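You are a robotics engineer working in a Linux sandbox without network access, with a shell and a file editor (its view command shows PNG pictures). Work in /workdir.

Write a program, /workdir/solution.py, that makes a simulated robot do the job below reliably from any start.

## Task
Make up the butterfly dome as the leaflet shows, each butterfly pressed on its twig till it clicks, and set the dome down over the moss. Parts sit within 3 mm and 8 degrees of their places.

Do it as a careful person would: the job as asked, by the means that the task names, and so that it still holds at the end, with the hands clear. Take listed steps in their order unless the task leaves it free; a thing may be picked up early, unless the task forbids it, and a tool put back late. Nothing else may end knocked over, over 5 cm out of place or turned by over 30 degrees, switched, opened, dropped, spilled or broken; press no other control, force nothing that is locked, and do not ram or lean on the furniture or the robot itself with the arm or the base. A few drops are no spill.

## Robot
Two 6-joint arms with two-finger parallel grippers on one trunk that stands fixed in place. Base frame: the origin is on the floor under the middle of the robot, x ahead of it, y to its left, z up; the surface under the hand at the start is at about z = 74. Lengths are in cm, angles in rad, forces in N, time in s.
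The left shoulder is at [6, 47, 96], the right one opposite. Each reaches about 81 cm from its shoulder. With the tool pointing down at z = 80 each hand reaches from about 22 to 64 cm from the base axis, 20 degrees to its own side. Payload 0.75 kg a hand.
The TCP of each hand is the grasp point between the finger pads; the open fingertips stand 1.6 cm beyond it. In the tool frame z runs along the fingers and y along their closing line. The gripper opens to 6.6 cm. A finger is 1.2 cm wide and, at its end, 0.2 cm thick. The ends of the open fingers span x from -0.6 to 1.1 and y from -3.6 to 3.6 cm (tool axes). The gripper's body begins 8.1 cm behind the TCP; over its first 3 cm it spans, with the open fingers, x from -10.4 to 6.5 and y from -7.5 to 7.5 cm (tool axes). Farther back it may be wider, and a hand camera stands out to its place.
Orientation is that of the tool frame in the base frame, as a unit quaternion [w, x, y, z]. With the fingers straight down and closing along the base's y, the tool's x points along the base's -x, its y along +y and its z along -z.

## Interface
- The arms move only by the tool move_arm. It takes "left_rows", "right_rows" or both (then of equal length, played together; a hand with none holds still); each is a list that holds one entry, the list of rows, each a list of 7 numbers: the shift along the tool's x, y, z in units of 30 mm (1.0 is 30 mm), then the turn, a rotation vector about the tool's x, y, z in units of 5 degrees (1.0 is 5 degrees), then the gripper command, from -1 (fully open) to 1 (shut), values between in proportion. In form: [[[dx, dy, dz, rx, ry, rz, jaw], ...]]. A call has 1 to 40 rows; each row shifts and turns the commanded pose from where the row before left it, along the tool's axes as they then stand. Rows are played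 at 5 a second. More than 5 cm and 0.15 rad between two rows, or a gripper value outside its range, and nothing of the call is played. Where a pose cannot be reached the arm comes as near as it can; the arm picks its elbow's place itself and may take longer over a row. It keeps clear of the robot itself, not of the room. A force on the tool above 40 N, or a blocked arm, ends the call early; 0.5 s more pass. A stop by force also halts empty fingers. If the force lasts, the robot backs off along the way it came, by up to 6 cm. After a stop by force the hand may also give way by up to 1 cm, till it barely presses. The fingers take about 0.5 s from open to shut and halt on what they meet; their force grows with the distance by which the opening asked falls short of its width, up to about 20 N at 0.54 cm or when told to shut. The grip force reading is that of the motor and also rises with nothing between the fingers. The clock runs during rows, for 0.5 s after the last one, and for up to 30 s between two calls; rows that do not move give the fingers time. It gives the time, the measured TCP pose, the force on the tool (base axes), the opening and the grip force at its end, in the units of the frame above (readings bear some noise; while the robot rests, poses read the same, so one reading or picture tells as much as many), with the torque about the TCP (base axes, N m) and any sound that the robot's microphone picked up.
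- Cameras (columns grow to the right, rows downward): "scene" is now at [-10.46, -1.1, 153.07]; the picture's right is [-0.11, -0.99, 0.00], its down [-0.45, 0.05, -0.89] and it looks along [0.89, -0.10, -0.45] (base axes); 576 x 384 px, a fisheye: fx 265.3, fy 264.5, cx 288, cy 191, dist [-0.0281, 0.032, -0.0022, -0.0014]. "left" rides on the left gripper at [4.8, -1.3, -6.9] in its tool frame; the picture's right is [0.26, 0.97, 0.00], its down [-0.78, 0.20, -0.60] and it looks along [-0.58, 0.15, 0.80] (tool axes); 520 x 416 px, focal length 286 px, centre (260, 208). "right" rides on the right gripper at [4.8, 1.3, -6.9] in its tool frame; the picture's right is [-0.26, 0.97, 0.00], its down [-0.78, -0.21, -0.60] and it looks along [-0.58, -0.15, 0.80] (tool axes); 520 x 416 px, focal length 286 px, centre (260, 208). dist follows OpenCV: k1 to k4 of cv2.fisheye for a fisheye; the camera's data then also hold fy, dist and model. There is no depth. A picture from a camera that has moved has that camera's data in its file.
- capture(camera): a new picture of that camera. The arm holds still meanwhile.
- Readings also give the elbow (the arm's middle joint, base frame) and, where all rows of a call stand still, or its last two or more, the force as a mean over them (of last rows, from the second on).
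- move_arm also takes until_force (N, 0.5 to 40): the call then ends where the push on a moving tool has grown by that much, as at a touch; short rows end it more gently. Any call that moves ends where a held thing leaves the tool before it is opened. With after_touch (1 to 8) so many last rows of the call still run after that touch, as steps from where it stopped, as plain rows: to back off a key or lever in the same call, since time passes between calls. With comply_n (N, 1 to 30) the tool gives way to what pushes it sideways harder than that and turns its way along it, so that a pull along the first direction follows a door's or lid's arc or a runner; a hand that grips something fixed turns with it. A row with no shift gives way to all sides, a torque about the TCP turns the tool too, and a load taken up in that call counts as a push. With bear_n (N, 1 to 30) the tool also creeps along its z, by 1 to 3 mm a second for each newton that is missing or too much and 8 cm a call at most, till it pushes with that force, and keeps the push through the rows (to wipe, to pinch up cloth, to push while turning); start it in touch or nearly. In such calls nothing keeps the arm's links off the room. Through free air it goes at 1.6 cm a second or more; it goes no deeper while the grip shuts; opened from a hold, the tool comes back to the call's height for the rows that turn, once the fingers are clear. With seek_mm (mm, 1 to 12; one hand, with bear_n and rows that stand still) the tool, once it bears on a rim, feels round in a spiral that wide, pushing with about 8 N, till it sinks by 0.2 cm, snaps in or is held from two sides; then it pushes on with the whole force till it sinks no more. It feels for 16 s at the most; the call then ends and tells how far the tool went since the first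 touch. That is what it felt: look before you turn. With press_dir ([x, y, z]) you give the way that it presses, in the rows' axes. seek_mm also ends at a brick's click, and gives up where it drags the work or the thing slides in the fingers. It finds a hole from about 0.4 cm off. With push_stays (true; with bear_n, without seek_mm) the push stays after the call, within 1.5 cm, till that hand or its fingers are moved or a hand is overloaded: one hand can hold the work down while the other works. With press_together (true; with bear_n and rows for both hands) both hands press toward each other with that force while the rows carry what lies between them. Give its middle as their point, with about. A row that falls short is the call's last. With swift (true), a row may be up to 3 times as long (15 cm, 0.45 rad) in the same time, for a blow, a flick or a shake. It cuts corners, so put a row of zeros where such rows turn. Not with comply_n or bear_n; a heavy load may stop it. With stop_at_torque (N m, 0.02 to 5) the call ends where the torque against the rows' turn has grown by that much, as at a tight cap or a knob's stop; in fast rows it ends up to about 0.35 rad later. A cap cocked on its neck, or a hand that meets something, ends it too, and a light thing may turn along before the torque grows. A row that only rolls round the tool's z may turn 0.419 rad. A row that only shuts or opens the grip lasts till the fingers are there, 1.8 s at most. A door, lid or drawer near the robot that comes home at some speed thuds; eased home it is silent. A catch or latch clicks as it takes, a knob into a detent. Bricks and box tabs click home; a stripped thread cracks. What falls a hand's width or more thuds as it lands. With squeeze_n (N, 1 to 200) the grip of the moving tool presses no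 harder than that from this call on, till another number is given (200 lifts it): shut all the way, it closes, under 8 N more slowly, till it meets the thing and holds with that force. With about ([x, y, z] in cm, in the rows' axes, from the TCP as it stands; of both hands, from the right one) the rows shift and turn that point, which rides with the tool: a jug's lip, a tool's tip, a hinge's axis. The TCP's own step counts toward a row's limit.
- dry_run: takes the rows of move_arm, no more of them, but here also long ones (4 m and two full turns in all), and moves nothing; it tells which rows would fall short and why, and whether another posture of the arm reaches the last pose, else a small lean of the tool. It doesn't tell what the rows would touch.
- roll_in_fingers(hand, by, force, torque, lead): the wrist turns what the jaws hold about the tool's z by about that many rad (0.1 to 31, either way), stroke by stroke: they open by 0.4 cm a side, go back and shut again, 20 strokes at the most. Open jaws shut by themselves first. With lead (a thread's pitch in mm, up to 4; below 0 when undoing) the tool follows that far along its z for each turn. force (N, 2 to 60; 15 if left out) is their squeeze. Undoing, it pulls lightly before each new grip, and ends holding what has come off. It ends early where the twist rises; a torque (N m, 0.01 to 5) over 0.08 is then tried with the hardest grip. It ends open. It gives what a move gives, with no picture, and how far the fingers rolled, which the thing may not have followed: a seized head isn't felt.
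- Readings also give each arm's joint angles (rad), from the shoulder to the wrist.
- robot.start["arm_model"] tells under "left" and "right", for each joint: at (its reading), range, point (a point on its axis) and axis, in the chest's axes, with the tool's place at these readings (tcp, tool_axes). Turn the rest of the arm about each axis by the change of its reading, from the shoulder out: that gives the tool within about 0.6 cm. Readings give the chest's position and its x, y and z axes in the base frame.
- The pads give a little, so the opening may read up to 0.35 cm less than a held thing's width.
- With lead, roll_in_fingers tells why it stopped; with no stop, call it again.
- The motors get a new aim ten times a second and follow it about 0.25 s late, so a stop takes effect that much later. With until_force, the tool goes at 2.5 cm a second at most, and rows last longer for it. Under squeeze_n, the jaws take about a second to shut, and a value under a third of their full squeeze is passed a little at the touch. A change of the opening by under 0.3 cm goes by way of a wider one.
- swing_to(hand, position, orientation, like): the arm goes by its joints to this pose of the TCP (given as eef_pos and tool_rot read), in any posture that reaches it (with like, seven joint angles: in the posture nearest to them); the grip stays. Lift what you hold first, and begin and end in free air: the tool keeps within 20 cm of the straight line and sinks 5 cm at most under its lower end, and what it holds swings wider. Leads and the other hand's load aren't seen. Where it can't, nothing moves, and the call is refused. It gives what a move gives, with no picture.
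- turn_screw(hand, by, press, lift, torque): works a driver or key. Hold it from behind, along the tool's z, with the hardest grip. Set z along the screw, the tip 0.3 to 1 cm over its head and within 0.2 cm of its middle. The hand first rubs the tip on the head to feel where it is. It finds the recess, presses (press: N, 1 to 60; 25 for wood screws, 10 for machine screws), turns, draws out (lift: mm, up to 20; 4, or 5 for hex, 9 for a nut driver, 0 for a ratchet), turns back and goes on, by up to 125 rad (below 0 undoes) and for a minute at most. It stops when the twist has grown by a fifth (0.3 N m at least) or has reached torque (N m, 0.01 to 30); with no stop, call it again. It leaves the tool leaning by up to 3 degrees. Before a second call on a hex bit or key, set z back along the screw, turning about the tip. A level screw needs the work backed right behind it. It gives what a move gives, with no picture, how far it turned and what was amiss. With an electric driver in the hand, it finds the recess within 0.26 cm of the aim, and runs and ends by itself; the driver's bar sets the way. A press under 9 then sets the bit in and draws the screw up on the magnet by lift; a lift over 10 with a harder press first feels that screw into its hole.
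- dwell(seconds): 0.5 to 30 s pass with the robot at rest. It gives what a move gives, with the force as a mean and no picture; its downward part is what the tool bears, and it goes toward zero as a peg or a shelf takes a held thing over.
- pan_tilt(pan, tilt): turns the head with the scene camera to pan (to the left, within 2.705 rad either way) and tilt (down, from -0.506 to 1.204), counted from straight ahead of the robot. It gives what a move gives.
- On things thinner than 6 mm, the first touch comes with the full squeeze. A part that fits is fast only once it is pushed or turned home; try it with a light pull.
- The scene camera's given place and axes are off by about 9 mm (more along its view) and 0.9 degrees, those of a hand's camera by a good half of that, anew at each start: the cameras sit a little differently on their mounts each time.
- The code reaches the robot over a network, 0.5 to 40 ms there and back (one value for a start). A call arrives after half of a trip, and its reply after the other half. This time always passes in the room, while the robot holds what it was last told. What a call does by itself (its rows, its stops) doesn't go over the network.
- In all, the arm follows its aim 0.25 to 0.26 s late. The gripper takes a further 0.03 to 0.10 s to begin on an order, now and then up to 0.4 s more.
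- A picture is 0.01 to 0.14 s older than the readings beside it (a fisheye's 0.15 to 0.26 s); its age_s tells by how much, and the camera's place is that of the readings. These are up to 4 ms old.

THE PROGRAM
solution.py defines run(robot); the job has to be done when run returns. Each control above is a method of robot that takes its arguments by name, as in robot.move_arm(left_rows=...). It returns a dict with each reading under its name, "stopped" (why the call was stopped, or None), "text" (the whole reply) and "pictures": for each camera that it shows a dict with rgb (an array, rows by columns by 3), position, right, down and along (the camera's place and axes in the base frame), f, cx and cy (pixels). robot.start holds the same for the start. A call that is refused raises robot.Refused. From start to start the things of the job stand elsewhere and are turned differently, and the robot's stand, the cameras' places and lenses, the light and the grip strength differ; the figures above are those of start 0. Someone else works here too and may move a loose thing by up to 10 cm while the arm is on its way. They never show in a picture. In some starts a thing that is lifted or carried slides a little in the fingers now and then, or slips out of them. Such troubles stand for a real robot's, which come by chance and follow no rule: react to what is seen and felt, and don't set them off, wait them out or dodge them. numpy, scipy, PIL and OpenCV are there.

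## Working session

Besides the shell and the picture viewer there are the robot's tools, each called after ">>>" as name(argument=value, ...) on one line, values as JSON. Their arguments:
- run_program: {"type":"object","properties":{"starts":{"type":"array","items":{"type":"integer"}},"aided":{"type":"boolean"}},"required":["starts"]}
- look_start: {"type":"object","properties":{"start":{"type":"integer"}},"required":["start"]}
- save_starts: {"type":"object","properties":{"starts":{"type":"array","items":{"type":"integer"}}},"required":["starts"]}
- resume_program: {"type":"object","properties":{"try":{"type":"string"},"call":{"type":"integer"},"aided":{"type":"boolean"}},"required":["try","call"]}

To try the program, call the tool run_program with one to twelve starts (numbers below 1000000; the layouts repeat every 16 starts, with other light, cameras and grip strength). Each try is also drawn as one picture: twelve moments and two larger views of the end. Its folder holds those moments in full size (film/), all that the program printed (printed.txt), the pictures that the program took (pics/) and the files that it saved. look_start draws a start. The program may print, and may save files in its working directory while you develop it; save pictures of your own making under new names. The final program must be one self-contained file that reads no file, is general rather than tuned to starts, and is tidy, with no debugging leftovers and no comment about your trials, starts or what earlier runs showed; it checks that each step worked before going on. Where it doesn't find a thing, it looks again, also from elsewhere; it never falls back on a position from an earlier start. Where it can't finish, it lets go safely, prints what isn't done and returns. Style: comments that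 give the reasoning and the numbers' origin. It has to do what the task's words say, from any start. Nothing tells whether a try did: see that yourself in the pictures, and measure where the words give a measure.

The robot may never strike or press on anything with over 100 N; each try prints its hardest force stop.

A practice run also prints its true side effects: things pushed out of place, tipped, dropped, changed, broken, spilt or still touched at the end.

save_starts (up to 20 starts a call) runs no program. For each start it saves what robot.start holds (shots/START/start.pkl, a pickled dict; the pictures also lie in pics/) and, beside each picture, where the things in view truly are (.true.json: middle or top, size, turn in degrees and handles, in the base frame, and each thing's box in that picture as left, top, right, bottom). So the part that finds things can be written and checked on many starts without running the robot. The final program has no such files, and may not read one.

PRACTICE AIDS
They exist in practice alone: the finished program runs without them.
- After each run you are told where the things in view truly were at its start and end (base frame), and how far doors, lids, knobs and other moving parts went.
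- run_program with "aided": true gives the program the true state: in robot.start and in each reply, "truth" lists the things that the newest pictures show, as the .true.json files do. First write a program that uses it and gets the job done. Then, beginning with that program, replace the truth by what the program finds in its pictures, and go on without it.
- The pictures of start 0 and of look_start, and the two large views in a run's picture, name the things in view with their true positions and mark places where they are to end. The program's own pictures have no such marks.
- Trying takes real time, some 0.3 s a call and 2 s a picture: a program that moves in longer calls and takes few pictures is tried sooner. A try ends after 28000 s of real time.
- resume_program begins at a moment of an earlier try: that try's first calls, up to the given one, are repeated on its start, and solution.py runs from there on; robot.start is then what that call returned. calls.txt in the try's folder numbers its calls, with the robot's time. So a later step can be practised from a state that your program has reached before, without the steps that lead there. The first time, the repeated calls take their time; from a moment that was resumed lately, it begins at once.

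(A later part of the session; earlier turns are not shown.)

```bash
cd /workdir; ls; wc -l src/*.py dev/*
```

```text
dev
pics
runs
shots
solution.py
src
start0
tmp
trace.txt
   116 src/a_head.py
    31 src/b0_solid.py
   123 src/b1_kit.py
   203 src/c_vision.py
   219 src/d_arm.py
   128 src/e_space.py
   190 src/f_look.py
   115 src/g_find.py
   136 src/h0_plan.py
   206 src/h1_work.py
   164 src/i_job.py
    36 dev/ba0.py
    28 dev/ba1.py
    16 dev/cover.py
    69 dev/debug.py
    26 dev/e1.py
    28 dev/e10.py
    42 dev/e11.py
    44 dev/e12.py
     7 dev/e13.py
    24 dev/e2.py
    22 dev/e3.py
    12 dev/e4.py
    26 dev/e5.py
    34 dev/e6.py
    39 dev/e7.py
    30 dev/e8.py
    23 dev/e9.py
     9 dev/ed.py
     4 dev/fake.py
    70 dev/lib0.py
    82 dev/lib1.py
    14 dev/load.py
     9 dev/mont.py
    27 dev/plans.py
    19 dev/presses.py
    21 dev/recal.py
    22 dev/rings0.py
    18 dev/search.py
    41 dev/shape2.py
    54 dev/shapefit.py
    17 dev/show.py
    12 dev/slides.py
     3 dev/tr.sh
  2559 total
```

```bash
cd /workdir; cat src/a_head.py src/d_arm.py src/e_space.py
```

```text
"""Make up the butterfly dome as its leaflet shows.

Leaflet: (2) the crystal into the rear hole, the toadstools into the middle and the front one;
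(3) the long twigs into the rear pair of holes, the short ones into the front pair; (4) yellow
and pink onto the short twigs; (5) blue and orange onto the long ones, all heads to the rear;
(6) the dome over the moss.

The arms are read a centimetre and some degrees wrong, and the pegs need a millimetre. So each arm
is first calibrated on the base, and each part is then placed by eye: its outline and that of its
place are fitted in the same pictures, one by the carrying hand and one, from the side, by the other.

Lengths are in cm and angles in rad. A pose is a 4 x 4 matrix, in the base frame unless said otherwise.
"""
import collections
import contextlib
import itertools

import cv2
import numpy as np
from scipy.optimize import least_squares
from scipy.spatial import ConvexHull
from scipy.spatial.transform import Rotation

DEG = np.pi / 180
UP = np.array([0.0, 0.0, 1.0])


class Failed(Exception):
    """A step did not work; the message says how."""


class Unseen(Failed):
    """A hand has nowhere to look at a place from."""


# ---------------------------------------------------------------- poses

def rot(vector):
    return Rotation.from_rotvec(vector).as_matrix()


def rotvec(matrix):
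    return Rotation.from_matrix(matrix).as_rotvec()


def about(axis, angle):
    """Rotation matrices about coordinate axis 0, 1 or 2, for one angle or an array of them."""
    cos, sin = np.cos(angle), np.sin(angle)
    i, j = (axis + 1) % 3, (axis + 2) % 3
    matrix = np.zeros(np.shape(angle) + (3, 3))
    matrix[..., axis, axis] = 1
    matrix[..., i, i], matrix[..., i, j], matrix[..., j, i], matrix[..., j, j] = cos, -sin, sin, cos
    return matrix


def make_pose(position, rotation=np.eye(3)):
    position = np.asarray(position, float)
    pose = np.zeros(np.broadcast_shapes(position.shape[:-1], rotation.shape[:-2]) + (4, 4))
    pose[..., :3, :3], pose[..., :3, 3], pose[..., 3, 3] = rotation, position, 1
    return pose


def shifted(pose, shift):
    return make_pose(shift) @ pose


def turned(pose, rotation, pivot):
    return make_pose(pivot - rotation @ pivot, rotation) @ pose


def apply(pose, points):
    """Rows of points, carried by one pose or by each of a stack of poses."""
    points = np.asarray(points, float)
    if points.ndim == 1:
        return pose[..., :3, :3] @ points + pose[..., :3, 3]
    return points @ np.swapaxes(pose[..., :3, :3], -1, -2) + pose[..., None, :3, 3]


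def length(vectors):
    return np.sqrt(np.sum(np.square(vectors), axis=-1))


def unit(vectors):
    return vectors / np.maximum(length(vectors), 1e-9)[..., None]


def wrap(angle, period=2 * np.pi):
    return (angle + period / 2) % period - period / 2


def lean_of(pose):
    """The angle between a pose's z and the vertical."""
    return np.arccos(np.clip(pose[..., 2, 2], -1, 1))


def swing(a, b):
    """The shortest rotation that takes unit vector a to b."""
    axis = np.cross(a, b)
    if length(axis) < 1e-6:
        axis = np.cross(a, np.eye(3)[np.argmin(np.abs(a))])
    return rot(unit(axis) * np.arccos(np.clip(a @ b, -1, 1)))


def aligned(pose, other):
    """A pose, brought onto the other's origin and z axis with the least turn."""
    return make_pose(other[:3, 3], swing(pose[:3, 2], other[:3, 2]) @ pose[:3, :3])


def yaw_of(pose):
    """The heading of a pose's x, once the pose is set upright."""
    x = swing(pose[:3, 2], UP) @ pose[:3, 0]
    return np.arctan2(x[1], x[0])


inverse = np.linalg.inv



# ---------------------------------------------------------------- the arms

# From the robot's arm model: the upper arm runs 30 up and 6 ahead, the TCP is 20 beyond the wrist.
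UPPER_ARM, CRANK, FOREARM, HAND = np.hypot(30, 6), np.arctan2(6, 30), 30.0, 20.0
# Joint ranges, with room for the readings' errors. The wrist works bent, up or down, clear of its singularity.
LOWEST = np.array([-2.0, -1.2, 0.5, -2.6, 0.17, -2.9])
HIGHEST = np.array([2.0, 1.21, 2.8, 2.6, 2.08, 2.9])
# A joint ends behind its command by its sag, plus its friction against the way it went (both as
# measured in free moves; the shoulder's hold with the hand 54 out, and grow with that lever).
SAG = np.array([0, -0.019, -0.007, 0, 0, 0])
FRICTION = np.array([0.0022, 0.012, 0.007, 0.004, 0.0035, 0.004])
# A finger's sections, from its tip on: tool z, from x, to x, and its two faces' y beyond half the opening.
FINGER = np.array([(1.6, -0.13, 0.87, 0, 0.16), (-3.0, -1.62, 1.88, 0.39, 2.03),
                   (-4.4, -2.1, 3.1, 0.5, 2.6), (-7.5, -2.6, 3.1, 0.7, 3.2)])
PAD = np.array([0.35, 0, 0.7])  # the middle of the pads, in the tool's frame
OPEN = 6.6


def finger_solids(opening, grown=0.0):
    return [Solid("black", [(x, side * (opening / 2 + y), z + grown) for z, x0, x1, y0, y1 in FINGER[k:k + 2]
                            for x in (x0 - grown, x1 + grown) for y in (y0 - grown, y1 + grown)])
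            for k in range(3) for side in (1, -1)]


def hand_balls(opening, camera):
    """Balls (x, y, z, radius) that hold the hand; those of its body have 0.5 to spare."""
    balls = [(*(camera + [0.65, 0, -0.95]), 2.1), (-9, 0, -11.5, 3.6), (-5, 0, -12, 3.4)]
    balls += [(0, y, -10.2, 3.1) for y in (-5.4, -2.7, 0, 2.7, 5.4)] + [(0, 0, z, 4.2) for z in (-13, -17, -21)]
    for z in (1.38, 0.8, 0.1, -0.7, -1.7, -2.9, -4.4, -5.9, -7.4):
        x0, x1, y0, y1 = (np.interp(-z, -FINGER[:, 0], column) for column in FINGER.T[1:])
        radius = max((y1 - y0) / 2, 0.22)
        balls += [(x, side * (opening + y0 + y1) / 2, z, radius)
                  for x in (x0 + 0.8 * radius, x1 - 0.8 * radius) for side in (1, -1)]
    return np.array(balls)


def camera_pose(picture):
    axes = np.array([picture["right"], picture["down"], picture["along"]]).T
    return make_pose(picture["position"], Rotation.from_matrix(axes).as_matrix())


class Arm:
    """One arm. Its `joints` and `pose` are the true ones, as far as its calibration knows them."""

    def __init__(self, call, start, side):
        self.call, self.side, self.sign = call, side, 1 if side == "left" else -1
        self.given_shoulder = np.array([6.0, 47 * self.sign, 96])
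        # Out of the other's way, 35 over the table, with its own half of the board in view.
        self.parked = np.array([-0.4 * self.sign, -0.15, 1.55, 0, 1.8, 0])
        self.read(start)
        self.given_mount = inverse(self.reading) @ camera_pose(start["pictures"][side])
        self.errors = np.zeros(15)
        self.aim, self.jaw, self.on_track = self.reading, OPEN, False
        self.wish, self.sense, self.trim = self.motors, np.zeros(6), np.zeros(6)
        self.board_rgb = 255 * BOARD_RGB
        self.load, self.grip, self.width = None, None, 0  # the thing held, its pose in the tool's frame, its width

    def read(self, reply):
        turn = Rotation.from_quat(np.roll(reply[self.side + "_tool_rot"], -1)).as_matrix()
        self.reading = make_pose(reply[self.side + "_eef_pos"], turn)
        self.bent_up = reply[self.side + "_joint angles"][5] < 0
        self.opening = reply[self.side + "_grip_width"]

    @property
    def motors(self):
        return joints_for(self.reading, self.given_shoulder, self.bent_up)  # finer than the angles as read

    @property
    def shoulder(self):
        return self.given_shoulder + self.errors[12:15]

    @property
    def mount(self):
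        return make_pose(self.given_mount[:3, 3] + self.errors[9:12], self.given_mount[:3, :3] @ rot(self.errors[6:9]))

    @property
    def joints(self):
        return self.motors + self.errors[:6]

    @property
    def pose(self):
        return self.pose_at(self.joints)

    @property
    def holds(self):
        return self.load is not None and self.opening > 0.25

    def pose_at(self, joints):
        return links(joints, self.shoulder)[1]

    def solve(self, poses, bent_up=None):
        return joints_for(poses, self.shoulder, bent_up)

    def balls(self, joints, opening=None):
        """Middles and radii of balls that hold the arm: as it is, load and all, or empty and opened so far."""
        elbow, tool = links(joints, self.shoulder)
        hand = hand_balls(max(self.opening, self.jaw) if opening is None else opening, self.given_mount[:3, 3])
        if opening is None and self.load:
            hand = np.vstack([hand, load_balls(self.load.kind, self.grip)])
        wrist = apply(tool, [0, 0, -HAND])
        forearm = np.stack([elbow + share * (wrist - elbow) for share in np.arange(0, 1, 0.17)], axis=-2)
        return np.concatenate([forearm, apply(tool, hand[:, :3])], axis=-2), np.r_[[4.5] * 6, hand[:, 3]]

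    def play(self, aims, **options):
        """Command these poses, a row each. The robot rounds rows, so they are rounded here and summed alike."""
        for first in range(0, len(aims), 40):
            rows = []
            for aim in aims[first:first + 40]:
                step = inverse(self.aim) @ aim
                shift, turn = step[:3, 3].round(2), rotvec(step[:3, :3]).round(3)
                self.aim = self.aim @ make_pose(shift, rot(turn))
                rows.append(np.r_[shift / 3, turn / (5 * DEG), 1 - 2 * self.jaw / OPEN].tolist())
            reply = self.call("move_arm", **{self.side + "_rows": [rows]}, **options)
            # No push here leaves the hand as much as 8 behind its command.
            if reply["stopped"] or "out of reach" in reply["text"] or length(self.aim[:3, 3] - self.reading[:3, 3]) > 8:
                self.lose_track()
                raise Failed(f"the {self.side} arm was stopped: {reply['stopped'] or 'it fell short'}")

    def lose_track(self):
        """After a stop the commanded pose is known only roughly."""
        self.aim, self.wish, self.trim, self.on_track = self.reading, self.joints, np.zeros(6), False

    def regain_track(self):
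        """Rows are relative, but a swing is absolute: one to where the hand is makes the command known."""
        turn = np.roll(Rotation.from_matrix(self.aim[:3, :3]).as_quat(), 1)
        self.call("swing_to", hand=self.side, position=self.aim[:3, 3].tolist(), orientation=turn.tolist())
        self.on_track = True

    def follow(self, way, rest=0):
        """Go through these joint angles, each joint commanded ahead by what friction takes from it."""
        aims = []
        for joints in way:
            self.sense = np.clip(self.sense + 4 * (joints - self.wish) / FRICTION, -1, 1)
            self.wish = joints
            lead = SAG + self.sense * FRICTION
            lead[1] *= length(apply(self.pose_at(joints), [0, 0, -10])[:2] - self.shoulder[:2]) / 54
            aims.append(links(joints - self.errors[:6] + lead + self.trim, self.given_shoulder)[1])
        self.play(aims + aims[-1:] * rest)

    def glide(self, goal, step=0.15):
        """Go straight to a pose, `step` a row, and learn from the miss how to aim the next glide."""
        self.wish, start = self.joints, self.pose
        shift, turn = goal[:3, 3] - start[:3, 3], rotvec(goal[:3, :3] @ start[:3, :3].T)
        shares = np.linspace(0, 1, 3 + int(max(length(shift), 15 * length(turn)) / step))[1:, None]
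        way = self.solve(make_pose(start[:3, 3] + shares * shift, rot(shares * turn) @ start[:3, :3]), self.bent_up)
        if slack(way).min() < min(-0.11, slack(self.wish)) or length((self.pose_at(way[-1]) - goal)[:3, 3]) > 0.5:
            raise Failed(f"the {self.side} arm doesn't reach that far")
        self.follow(way)
        self.trim = np.clip(self.trim + 0.35 * (self.wish - self.joints), -0.03, 0.03)

    def take_up(self):
        """If the shoulder last went up, take up its friction, so that it starts down together with the elbow."""
        if self.sense[1] < 0.8:
            self.sense[1], self.wish[1] = 1, self.joints[1]
            self.follow([self.wish], rest=1)

    def nudge(self, shift):
        """Shift the command as it stands. No joint's lead changes, so the hand goes straightest."""
        self.play([shifted(self.aim, share * shift) for share in (1 / 3, 2 / 3, 1)])

    def relax(self):
        """Command the joints to where they are, so that they push no more."""
        self.wish, self.sense = self.joints, np.zeros(6)
        self.follow([self.wish], rest=1)

    def set_jaw(self, opening, **options):
        self.jaw = opening
        self.play([self.aim] * 5, **options)


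def links(joints, shoulder):
    """The elbow's place and the tool's pose, for one set of joint angles or a stack of them."""
    waist, lift, elbow, roll, pitch, spin = np.moveaxis(joints, -1, 0)
    upper, fore = about(2, waist) @ about(1, lift + CRANK), about(2, waist) @ about(1, lift + elbow)
    tool = fore @ about(2, roll) @ about(1, pitch) @ about(2, spin)
    bend = shoulder + UPPER_ARM * upper[..., 2]
    return bend, make_pose(bend + FOREARM * fore[..., 2] + HAND * tool[..., 2], tool)


def joints_for(poses, shoulder, bent_up=None):
    """The joint angles for poses. Out of reach the elbow comes out all but straight, which is out of its range.

    Unless told which way, the wrist bends down, and up only where the forearm would else roll over 2 rad.
    """
    x, y, z = np.moveaxis(apply(poses, [0, 0, -HAND]) - shoulder, -1, 0)
    cosine = (x * x + y * y + z * z - UPPER_ARM ** 2 - FOREARM ** 2) / (2 * UPPER_ARM * FOREARM)
    bend = np.arccos(np.clip(cosine, -1, 0.992))
    slope = np.arctan2(np.hypot(x, y), z) - np.arctan2(FOREARM * np.sin(bend), UPPER_ARM + FOREARM * np.cos(bend))
    waist = np.arctan2(y, x)
    hand = np.swapaxes(about(2, waist) @ about(1, slope + bend), -1, -2) @ poses[..., :3, :3]
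    roll, spin = np.arctan2(hand[..., 1, 2], hand[..., 0, 2]), np.arctan2(hand[..., 2, 1], -hand[..., 2, 0])
    up = np.abs(roll) > 2 if bent_up is None else bent_up
    pitch = np.arccos(np.clip(hand[..., 2, 2], -1, 1)) * (1 - 2 * up)
    return np.stack([waist, slope - CRANK, bend + CRANK, wrap(roll + np.pi * up), pitch, wrap(spin + np.pi * up)], -1)


def slack(joints):
    """How far the joints are from the nearest end of a range (negative: beyond it)."""
    joints = np.where(np.arange(6) == 4, np.abs(joints), joints)
    return np.min(np.minimum(joints - LOWEST, HIGHEST - joints), axis=-1)


def tool_turn(heading, tilt):
    """Fingers down, then tilted ahead toward the heading; they close level, with the camera beneath them."""
    return about(2, heading) @ about(1, np.pi - np.asarray(tilt))


def load_balls(kind, grip):
    """Balls that hold a carried thing, in the tool's frame."""
    balls = []
    for shape in kind.blocks:
        radius = length(shape[3:5]) + shape[6]
        size = min(radius, 1.0)
        turns = np.linspace(0, 2 * np.pi, 1 + int(4 * (radius - size)), endpoint=False)
        for z in shape[2] + np.linspace(-1, 1, 1 + int(shape[5])) * max(shape[5] - 0.7 * size, 0):
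            balls += [(*apply(grip, [(radius - size) * np.cos(a), (radius - size) * np.sin(a), z]), size) for a in turns]
    return np.array(balls)


# ---------------------------------------------------------------- getting about

class Space:
    """What is known to be where, and how the arms get about in it."""

    def __init__(self, robot):
        self.robot = robot
        self.arms = [Arm(self.call, robot.start, side) for side in ("left", "right")]
        self.base = None
        self.things = []
        self.heard = ""

    def call(self, control, **arguments):
        """Use a control. An arm at rest creeps, so both are read from every reply."""
        try:
            reply = getattr(self.robot, control)(**arguments)
        except self.robot.Refused as refusal:
            for arm in self.arms:
                arm.lose_track()
            raise Failed(f"the robot refused {control}: {refusal}") from None
        self.heard += " ".join(line for line in reply["text"].splitlines() if line.startswith("heard"))
        if control != "capture":
            for arm in self.arms:
                arm.read(reply)
        return reply

    def other(self, arm):
        return self.arms[arm is self.arms[0]]

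    def nearest_arms(self, place):
        return sorted(self.arms, key=lambda arm: length(place - arm.shoulder))

    def standing(self, without=()):
        return [thing for thing in self.things if thing not in [*without, *(arm.load for arm in self.arms)]]

    def obstacles(self, without=(), caution=True):
        """(pose, blocks) of all that is in the way; with caution, also of where something may be."""
        found = [(thing.pose, thing.kind.blocks) for thing in self.standing(without)]
        if self.base:
            found.append((self.base.pose, BASE.blocks + HOLDERS + [CLEATS]))
        if caution:
            # The robot's own platform, which it won't let a hand near, and the shelves over the table.
            found.append((np.eye(4), [block(1, 0, 86, (16, 90)), block(1, 130, 200, (30, 90), (95, 0))]))
            if not any(thing.kind is DOME for thing in self.things):  # it is 17.6 over the table, somewhere
                found.append((np.eye(4), [block(300, 0, TABLE_Z + 17.6)]))
            if self.base:
                found.append((self.base.pose, SURROUNDINGS))
        return found

    def gaps(self, middles, radii, obstacles, arm=None):
        """For each set of balls, how far it is from the obstacles and from an arm, up to 4."""
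        gaps = np.full(len(middles), 4.0)
        if not len(middles):
            return gaps
        low, high = middles.min(0), middles.max(0)
        for pose, shapes in obstacles:
            back = inverse(pose)
            for shape in shapes:  # only the balls that come near it at all are worked out
                near = block_gap(shape, apply(back, (low + high) / 2)) < length(high - low) / 2 + radii + 4
                if near.any():
                    gap = block_gap(shape, apply(back, middles[:, near])) - radii[near]
                    gaps = np.minimum(gaps, gap.min(axis=1))
        for middle, radius in zip(*arm.balls(arm.joints)) if arm else ():
            gaps = np.minimum(gaps, np.min(length(middles - middle) - radii, axis=1) - radius)
        return gaps

    def point_gaps(self, points, obstacles):
        return self.gaps(points[:, None], np.zeros(1), obstacles)

    def clearance(self, arm, joints, opening=None, without=(), alone=False):
        """For each set of joint angles, how far the arm is from all else; alone, not counting the other arm."""
        middles, radii = arm.balls(joints, opening)
        gaps = self.gaps(middles, radii, self.obstacles(without))
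        if self.base:  # the thin fingertips may come right down to the ground
            gaps = np.minimum(gaps, self.gaps(middles, radii - (radii < 0.4), [(self.base.pose, GROUND)]))
        # The robot keeps its arms some centimetres apart by itself, and would stop short.
        return gaps if alone else np.minimum(gaps, self.gaps(middles, radii + 3, [], self.other(arm)))

    def route(self, arm, goal):
        """A way by the joints to the goal, and its want of room.

        As far as needed, the shoulder lifts the hand at both ends, and the elbow folds to draw it in as well.
        """
        best = None
        heights = arm.pose_at(np.array([arm.wish, goal]))[:, 2, 3]
        for rise, *folds in [(0, 0, 0), *itertools.product((0.06, 0.12, 0.2, 0.3, 0.45, 0.65), *[(0, 0.45, 0.8)] * 2)]:
            lifts = np.maximum(rise - (heights - heights.min()) / 120, 0)[:, None] * [(0, 1, -f, 0, 0, 0) for f in folds]
            stops, way = [arm.wish, arm.wish - lifts[0], goal - lifts[1], goal], [arm.wish]
            for start, end in zip(stops, stops[1:]):
                # At most 0.04 rad a row at the long links (3 cm), and 0.11 rad for all joints together.
                change = np.abs(end - start)
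                rows = int(np.ceil(max(length(change[:3] * [1, 1, 0.6]) / 0.04, change.sum() / 0.11)))
                way += list(np.linspace(start, end, rows + 1)[1:])
            way = np.array(way)
            gaps, places = self.clearance(arm, way), arm.pose_at(way)[:, :3, 3]
            # A moving hand strays by up to 2.5; near the way's ends it can't have more room than they have.
            needed = np.minimum.reduce([np.full(len(way), 2.5)] + [
                gaps[end] - 0.2 + 0.25 * length(places - places[end]) for end in (0, -1)])
            want = np.max(needed - gaps) + 10 * np.any(way[:, 2] > max(HIGHEST[2], *way[[0, -1], 2]))
            if best is None or want < best[1]:
                best = way, want
            if want <= 0:
                break
        return best

    def travel(self, arm, goal):
        way, want = self.route(arm, goal)
        if want > 0 and goal is not arm.parked and not self.other(arm).load and self.park(self.other(arm)):
            way, want = self.route(arm, goal)
        if want > 1.5:
            raise Failed(f"the {arm.side} arm has no free way")
        arm.trim = np.zeros(6)
        arm.follow(way, rest=1)
        if length(arm.pose[:3, 3] - arm.pose_at(goal)[:3, 3]) > 2.5:
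            arm.lose_track()
            raise Failed(f"the {arm.side} arm didn't get where it was sent")
        arm.trim = 0.5 * (goal - arm.joints) * arm.on_track
        if not arm.on_track and self.clearance(arm, arm.joints[None])[0] > 3:
            arm.regain_track()

    def park(self, arm):
        """Get an arm out of the way. Tells whether it had to move."""
        away = length(arm.wish - arm.parked) > 0.2 or not arm.on_track
        if away:
            self.travel(arm, arm.parked)
        return away
```

```bash
cd /workdir; cat src/h0_plan.py src/h1_work.py
```

```text
# ---------------------------------------------------------------- choosing grips

SPARE = 1.0  # how much wider than a part the fingers open
BACK = 5.5  # from this far back along the fingers, the hand's camera has the part in full view
HOVER = 2.2  # how high over all that is near its seat a part arrives
# Bare spots of the board, in the base's frame, where a part may be set down to be gripped anew.
SPOTS = [(-13, 0), (-13, 7), (-13, -7), (12, 0), (12, 7), (-6, 20.5), (0, 30), (-13, 29), (7, -21)]


def backed(poses, distance):
    return poses @ make_pose(np.multiply.outer(distance, -UP))


def raised(poses, height):
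    return shifted(poses, height * UP)


def gripping(kind, pose, holds):
    """Where the tool grips a part: so far back along the fingers that their tips stay 0.2 over what it lies on."""
    tools = pose @ holds
    tips = apply(tools, [(x, y, FINGER[0, 0]) for x in FINGER[0, 1:3] for y in (-1.5, 1.5)])
    want = apply(pose, kind.corners)[:, 2].min() + 0.2 - tips[..., 2].min(axis=-1)
    return backed(tools, np.clip(want / np.maximum(-tools[..., 2, 2], 0.3), 0, 0.7))


class Grips:
    """All ways to hold a kind of part; `holds` are the poses of the tool in the part's frame."""

    def __init__(self, kind):
        heights, self.widths, headings, liking, tilts = np.array([
            (height, width, heading, liking, tilt) for height, width, headings, liking in kind.grips
            for heading in headings for tilt in [*range(-60, 44, 5), *range(44, 66, 2), *range(66, 290, 14)]]).T
        turns = tool_turn(headings * DEG, tilts * DEG)
        across = kind.patch @ turns[:, :, 1].T
        middles = np.outer(heights, UP) + turns[:, :, 1] * (across.max(axis=0) + across.min(axis=0))[:, None] / 2
        self.holds = make_pose(middles - turns @ PAD, turns)
        # Tilted by 30 degrees, the hand's camera sees the part's foot and its seat best.
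        self.liking = liking / (1 + np.abs(tilts - 30) / 200)
        alike = np.c_[heights, tilts, headings % (kind.symmetry or 1)]
        self.groups = np.unique(alike, axis=0, return_inverse=True)[1].ravel()

    def best_alike(self, merits):
        """For each grip, the best merit among those that differ from it only by the part's symmetry."""
        best = np.zeros(self.groups.max() + 1)
        np.maximum.at(best, self.groups, merits)
        return best[self.groups]


class Seat:
    """Where a part belongs: at a pose on the base or on a twig.

    The part has to come straight down from `clear` above it, and fits closely for the last `depth` of that.
    Then the hand is commanded on by up to `push`; each cm of that is some 5 N.
    """

    def __init__(self, name, kind, pose, step=0, holder=None, depth=0, clear=1, push=0.4):
        self.name, self.kind, self.pose, self.step, self.holder = name, kind, pose, step, holder
        self.depth, self.clear, self.push = depth, max(depth, clear), push
        self.thing, self.clicked, self.pressings = None, False, 0


Move = collections.namedtuple("Move", "merit arm thing hold width seat")


class Planner(Finder):
    """Chooses the arm and the grip for taking a part to a seat."""

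    def __init__(self, robot):
        super().__init__(robot)
        self.spoiled = []  # poses of the tool at which a grip came to nothing

    def goal(self, seat):
        holder = (seat.holder.thing if seat.holder else self.base).pose
        return make_pose(holder[:3, 3], swing(UP, holder[:3, 2]) @ self.base.pose[:3, :3]) @ seat.pose

    def merit(self, arm, tools, width, lift, thing):
        """How good these poses of the tool are to take hold at or to let go at; at 0 they won't do."""
        stages = np.stack([tools, backed(tools, 2), backed(tools, BACK), raised(tools, lift / 2), raised(tools, lift)])
        joints = arm.solve(stages, arm.solve(tools)[:, 4] < 0)
        room = np.minimum(slack(joints).min(axis=0), 1.2 - np.ptp(joints[..., 3], axis=0))
        gap = np.where(room > 0, 4.0, -4)
        for stage in joints:
            live = gap > -0.5
            gap[live] = np.minimum(gap[live], self.clearance(arm, stage[live], width + SPARE, [thing], alone=True))
        # Room counts most; brushing past a thing is the last resort. A joint near its end steers less well.
        roomy = np.tanh(np.maximum(gap, 0) / 0.7) + 0.04 * np.clip(gap + 0.5, 0, 0.5)
        for pose in self.spoiled if len(tools) else ():
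            roomy *= np.where(length(pose_gap(tools, pose) * spread(2.5, 0.5)) < 1, 0.5, 1)
        return roomy * (0.75 + 1.25 * np.clip(room, 0, 0.2) - 0.07 * np.abs(joints[0, :, 3]))

    def merits(self, arm, thing, grips, pose, lift, wanted=True):
        """The merit of each wanted grip on a part in this pose. The fingers must point down and close about level."""
        tools = gripping(thing.kind, pose, grips.holds)
        wanted = wanted & (np.abs(tools[:, 2, 1]) < 0.4) & (tools[:, 2, 2] < -0.15)
        merits = np.zeros(len(tools))
        merits[wanted] = self.merit(arm, tools[wanted], grips.widths.max(), lift, thing)
        return merits * (1 - 2 * np.abs(tools[:, 2, 1]))

    def stopovers(self, thing, rests=None):
        """Seats on free spots, for a part resting in one of the given ways or else in a steady one."""
        kind, seats = thing.kind, []
        rests = rests or kind.rests[kind.colour == "bark":1 if kind.symmetry == 360 else 2]  # a twig won't stand
        balls, obstacles = load_balls(kind, np.eye(4)), self.obstacles([thing])
        for spot, rest, yaw in itertools.product(SPOTS, rests, range(0, 360, 20)):
            if lean_of(rest) > 0.1 or yaw < max(kind.symmetry, 1):
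                turn = about(2, yaw * DEG) @ rest
                corners = kind.corners @ turn.T
                foot = np.r_[(corners.min(0) + corners.max(0))[:2] / 2, corners[:, 2].min()]
                pose = make_pose([*spot, BOARD] - foot, turn)
                if np.all(self.point_gaps(apply(self.base.pose @ pose, balls[:, :3]), obstacles) > balls[:, 3] + 0.5):
                    seats.append(Seat("stopover", kind, pose))
        return seats

    def plan(self, thing, seat):
        """The best move of a part: to its seat or, where no one grip suits both places, to a stopover."""
        grips = Grips(thing.kind)
        here = np.array([self.merits(arm, thing, grips, thing.pose, 3) for arm in self.arms]) * grips.liking
        there = np.array([grips.best_alike(self.merits(arm, thing, grips, self.goal(seat), seat.clear + HOVER))
                          for arm in self.arms])

        def best_move(merits, target):
            side, index = np.unravel_index(np.argmax(merits), merits.shape)
            return Move(merits.max(), self.arms[side], thing, grips.holds[index], grips.widths[index], target)

        best = best_move(here * there, seat)
        detour = 0.3  # gripping twice is worth so much less than gripping once
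        wanted = [grips.best_alike(merits) > 0.3 * here.max() for merits in here] | (there > 0.3 * there.max())
        for stopover in self.stopovers(thing) if best.merit < 0.8 * detour * here.max() * there.max() else ():
            stop = np.array([self.merits(arm, thing, grips, self.goal(stopover), 3, some)
                             for arm, some in zip(self.arms, wanted)])
            onward = detour * np.max(stop * grips.liking * there)
            move = best_move(here * [grips.best_alike(merits) for merits in stop] * onward, stopover)
            best = max(best, move, key=lambda move: move.merit)
        return best


# ---------------------------------------------------------------- picking and placing

# Where to aim, try after try: outward from the shoulder and across that. Pressed, a foot slides outward, so
# the aim is short; a mouth catches it from 0.13 off, so later tries are spread that far against a steady error.
AIMS = [(-0.05, 0), (-0.05, 0), (-0.12, 0.12), (-0.12, -0.12), (-0.25, 0), (0.05, 0.1), (0.05, -0.1)]


class Hands(Planner):
    """Picks up parts and seats them."""

    def grasp(self, arm, thing, hold, width):
        self.park(self.other(arm))
        arm.jaw, arm.width = width + SPARE, width
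        self.travel(arm, arm.solve(backed(gripping(thing.kind, thing.pose, hold), BACK)))
        fit = self.fit([self.snap(arm)], thing.kind, thing.pose, np.array([0.02, 0.02, 0.1, 0.3, 0.3, 0.08]), [thing],
                       frame=make_pose(thing.mark), reaches=WIDE)
        if fit.share < 0.4:
            raise Failed(f"the {thing.kind.name} isn't where it was")
        thing.pose = fit.pose
        for distance in (3.5, 2.0, 0.8, 0):
            arm.glide(backed(gripping(thing.kind, thing.pose, hold), distance), 0.5)
        arm.set_jaw(0, squeeze_n=6)  # softly first, so that the first finger to touch doesn't flick it away
        arm.set_jaw(0, squeeze_n=200)
        if abs(arm.opening + 0.15 - width) > 0.6:
            raise Failed(f"the fingers closed to {arm.opening:.1f} on the {thing.kind.name}")
        arm.load, arm.grip = thing, inverse(arm.pose) @ thing.pose
        if thing.kind is CRYSTAL and arm.opening < 1.52:  # so narrow only with two flats turned to the pads
            askew = wrap(np.arctan2(arm.grip[1, 1], arm.grip[1, 0]) - 30 * DEG, 60 * DEG)
            arm.grip = arm.grip @ make_pose([0, 0, 0], about(2, askew))

    @staticmethod
    def lift(arm):
        start = arm.pose
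        for height in (0.6, 1.5, 3):
            arm.glide(raised(start, height), 0.3)

    @staticmethod
    def release(arm):
        """Open the fingers a little, and draw them back clear of the part."""
        arm.relax()
        if arm.load:
            arm.load.pose, arm.load = arm.pose @ arm.grip, None
        if arm.jaw == 0:
            arm.set_jaw(min(max(arm.width, arm.opening) + SPARE, OPEN))
        start = arm.pose
        for distance in (0.8, 2.2, BACK):
            arm.glide(raised(backed(start, distance), 0.15 * distance), 0.5)

    def measure_grip(self, arm, views):
        """See how the part sits in the fingers. They fix it across the pads, but it may slide or swing in them."""
        thing, pads = arm.load, arm.pose @ make_pose(PAD)
        doubt = np.array([0.04, 0.1, 0.04, 0.25, 0.1, 0.25])
        fit = self.fit(views, thing.kind, arm.pose @ arm.grip, doubt, [thing], frame=pads)
        if fit.share < 0.6:
            slides = [make_pose([0.8 * x, 0, 0.8 * z], about(1, 0.3 * turn))
                      for x, z, turn in np.vstack([np.eye(3), -np.eye(3), np.zeros(3)])]
            best = max((self.fit(views, thing.kind, pads @ slide @ make_pose(-PAD) @ arm.grip, 2 * doubt, [thing],
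                                 frame=pads, reaches=WIDE) for slide in slides), key=lambda fit: fit.share)
            fit = best if best.share > fit.share + 0.1 else fit
        if fit.shares.max() < 0.3 or not arm.holds:
            raise Failed(f"the {thing.kind.name} can't be made out in the fingers")
        thing.pose = fit.pose
        if thing.kind.symmetry < 360:  # its outline hardly tells how it is turned about its axis
            thing.pose = aligned(arm.pose @ arm.grip, fit.pose)
        arm.grip = inverse(arm.pose) @ thing.pose

    def watch(self, arm, seat):
        """Look at the held part and its seat with both hands."""
        views = [self.snap(arm), self.snap(self.other(arm))]
        arm.load.pose = arm.pose @ arm.grip
        self.register(views)
        self.measure_grip(arm, views)
        if seat.holder:
            self.refit(views, seat.holder.thing, spread(0.03, 0.05))

    def refit(self, views, thing, doubt, share=0.4):
        fit = self.fit(views, thing.kind, thing.pose, doubt, [thing])
        if fit.share > share:
            thing.pose = fit.pose
        return fit.share > share

    def seated_tools(self, arm, seat, step):
        """The poses of the tool that have the held part in its seat; a round part goes in any way round."""
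        spins = np.arange(0, 360, seat.kind.symmetry or step) * DEG
        return self.goal(seat) @ make_pose([0, 0, 0], about(2, spins)) @ inverse(arm.grip)

    def seated_tool(self, arm, seat):
        tools = self.seated_tools(arm, seat, 0.2)
        return tools[np.argmin(length(pose_gap(tools, arm.pose)[:, :3]))]

    def approach(self, arm, seat):
        """The merit of the best way to put the part in a seat as it is held, and the tool's pose above that."""
        tools = self.seated_tools(arm, seat, 5)
        merits = self.merit(arm, tools, arm.width, seat.clear + HOVER, arm.load)
        return merits.max(), raised(tools[np.argmax(merits)], seat.clear + HOVER)

    def bring(self, arm, seat):
        merit, tool = self.approach(arm, seat)
        if merit <= 0:
            raise Failed(f"the {seat.kind.name} can't be put there as it is held")
        self.park(self.other(arm))
        self.travel(arm, arm.solve(tool))

    def set_down(self, arm, seat):
        tool = self.seated_tool(arm, seat)
        for level in (2.2, 1.4, 0.8, 0.5):
            arm.glide(raised(tool, level), 0.3)
        arm.take_up()
        self.press(arm, tool, seat)

    def post_watcher(self, arm, seat):
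        """Set the other hand to look at the seat from the side, across the carrying hand's line of sight."""
        mouth = self.goal(seat)[:3, 3] + seat.depth * UP
        heading = np.arctan2(*(mouth - (arm.pose @ arm.mount)[:3, 3])[1::-1])
        if seat.kind is DOME:
            self.look(self.other(arm), mouth + 5 * UP, 26, 35 * DEG, across=heading, without=self.things)
        else:
            self.look(self.other(arm), mouth + 0.5 * UP, 17, (20 if seat.holder else 35) * DEG, across=heading)

    def aim_at(self, arm, seat, aside):
        """Lower the part till it is just over its seat's mouth, by eye. Gives the tool's pose to press on to."""
        tool = self.seated_tool(arm, seat)
        for level in np.arange(seat.depth + 0.8, self.offset(arm, tool)[2] + 0.2, 0.6)[::-1]:
            for _ in range(4):  # the dome passes the wings with only 0.5 to spare
                arm.glide(raised(tool, level), 0.2)
                if length(self.offset(arm, tool)[:2]) < 0.3:
                    break
        self.watch(arm, seat)
        tool = self.seated_tool(arm, seat)
        tool = shifted(tool, about(2, arm.joints[0]) @ [*aside, 0])
        # The joints move in steps of about 0.1 at the hand, so a glide ends within 0.08 only by luck.
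        for level in np.linspace(0.6, 0.3, 6):
            arm.glide(raised(tool, seat.depth + level))
            arm.take_up()
            if length(self.offset(arm, tool)[:2]) < 0.08:
                break
        return tool

    def insert(self, arm, seat):
        """Press the part home: a butterfly till it clicks, any other till it is seen down. On the rim, aim anew."""
        self.post_watcher(arm, seat)
        for aside in AIMS:
            self.watch(arm, seat)
            if self.in_mouth(arm.load, seat):
                tool = self.seated_tool(arm, seat)
                arm.glide(raised(tool, self.offset(arm, tool)[2]))
            else:
                tool = self.aim_at(arm, seat, aside)
            self.press(arm, tool, seat)
            if self.has_clicked(seat):
                return
            if not seat.holder and self.offset(arm, tool)[2] < seat.depth / 2:
                self.watch(arm, seat)
                if self.in_mouth(arm.load, seat) and self.misfit(arm.load, seat)[2, 3] < 0.3:
                    return
            arm.relax()
            arm.glide(raised(arm.pose, seat.depth + HOVER - self.offset(arm, tool)[2]), 0.3)
        raise Failed(f"the {arm.load.kind.name} won't go home")

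    def has_clicked(self, seat):
        seat.clicked |= seat.holder is not None and "snap" in self.heard
        return seat.clicked

    @staticmethod
    def offset(arm, tool):
        """By the readings, where the held part's foot is from where it would be with the tool in this pose."""
        return apply(arm.pose, arm.grip[:3, 3]) - apply(tool, arm.grip[:3, 3])

    def press(self, arm, tool, seat):
        """Go down in small steps till the part clicks or stays behind the command."""
        level, self.heard = self.offset(arm, tool)[2], ""
        while "snap" not in self.heard:
            offset = self.offset(arm, tool)
            # On the rim, push only as hard as slides it down a chamfer; once it is in, enough to seat it.
            enough = 1.0 if 0 < 0.6 * seat.depth < offset[2] else seat.push
            enough += 0.5 * (offset[2] > seat.depth + 0.1)  # in the air, it is only friction that holds it back
            if offset[2] - level > enough or offset[2] < -PEG:
                return
            arm.nudge(np.r_[-0.35 * offset[:2], -0.25])
            level -= 0.25

    def check(self, thing, seat):
        """With the fingers off it, measure a part in its seat. Tells whether it is to be seen there."""
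        views = [self.snap(arm) for arm in self.arms]
        if not seat.depth:  # it may have rolled or settled
            return self.refit(views, thing, np.array([0.05, 0.05, 0.2, 0.5, 0.5, 0.1]), 0.65)
        thing.pose = aligned(thing.pose, self.goal(seat))
        self.register(views)
        if seat.holder:
            self.refit(views, seat.holder.thing, spread(0.03, 0.05))
        return self.refit(views, thing, spread(0.05, 0.2))

    def misfit(self, thing, seat):
        return inverse(self.goal(seat)) @ thing.pose

    def in_mouth(self, thing, seat):
        gap = self.misfit(thing, seat)
        return length(gap[:2, 3]) < 0.4 and gap[2, 3] < 0.6 * seat.depth and lean_of(gap) < 0.35

    def sits(self, thing, seat):
        """Whether a part is within the task's 0.3 cm and 8 degrees of its seat."""
        gap = self.misfit(thing, seat)
        turn = length(rotvec(gap[:3, :3])) if thing.kind.symmetry == 360 else lean_of(gap)
        return length(gap[:3, 3]) < 0.3 and turn < 8 * DEG
```

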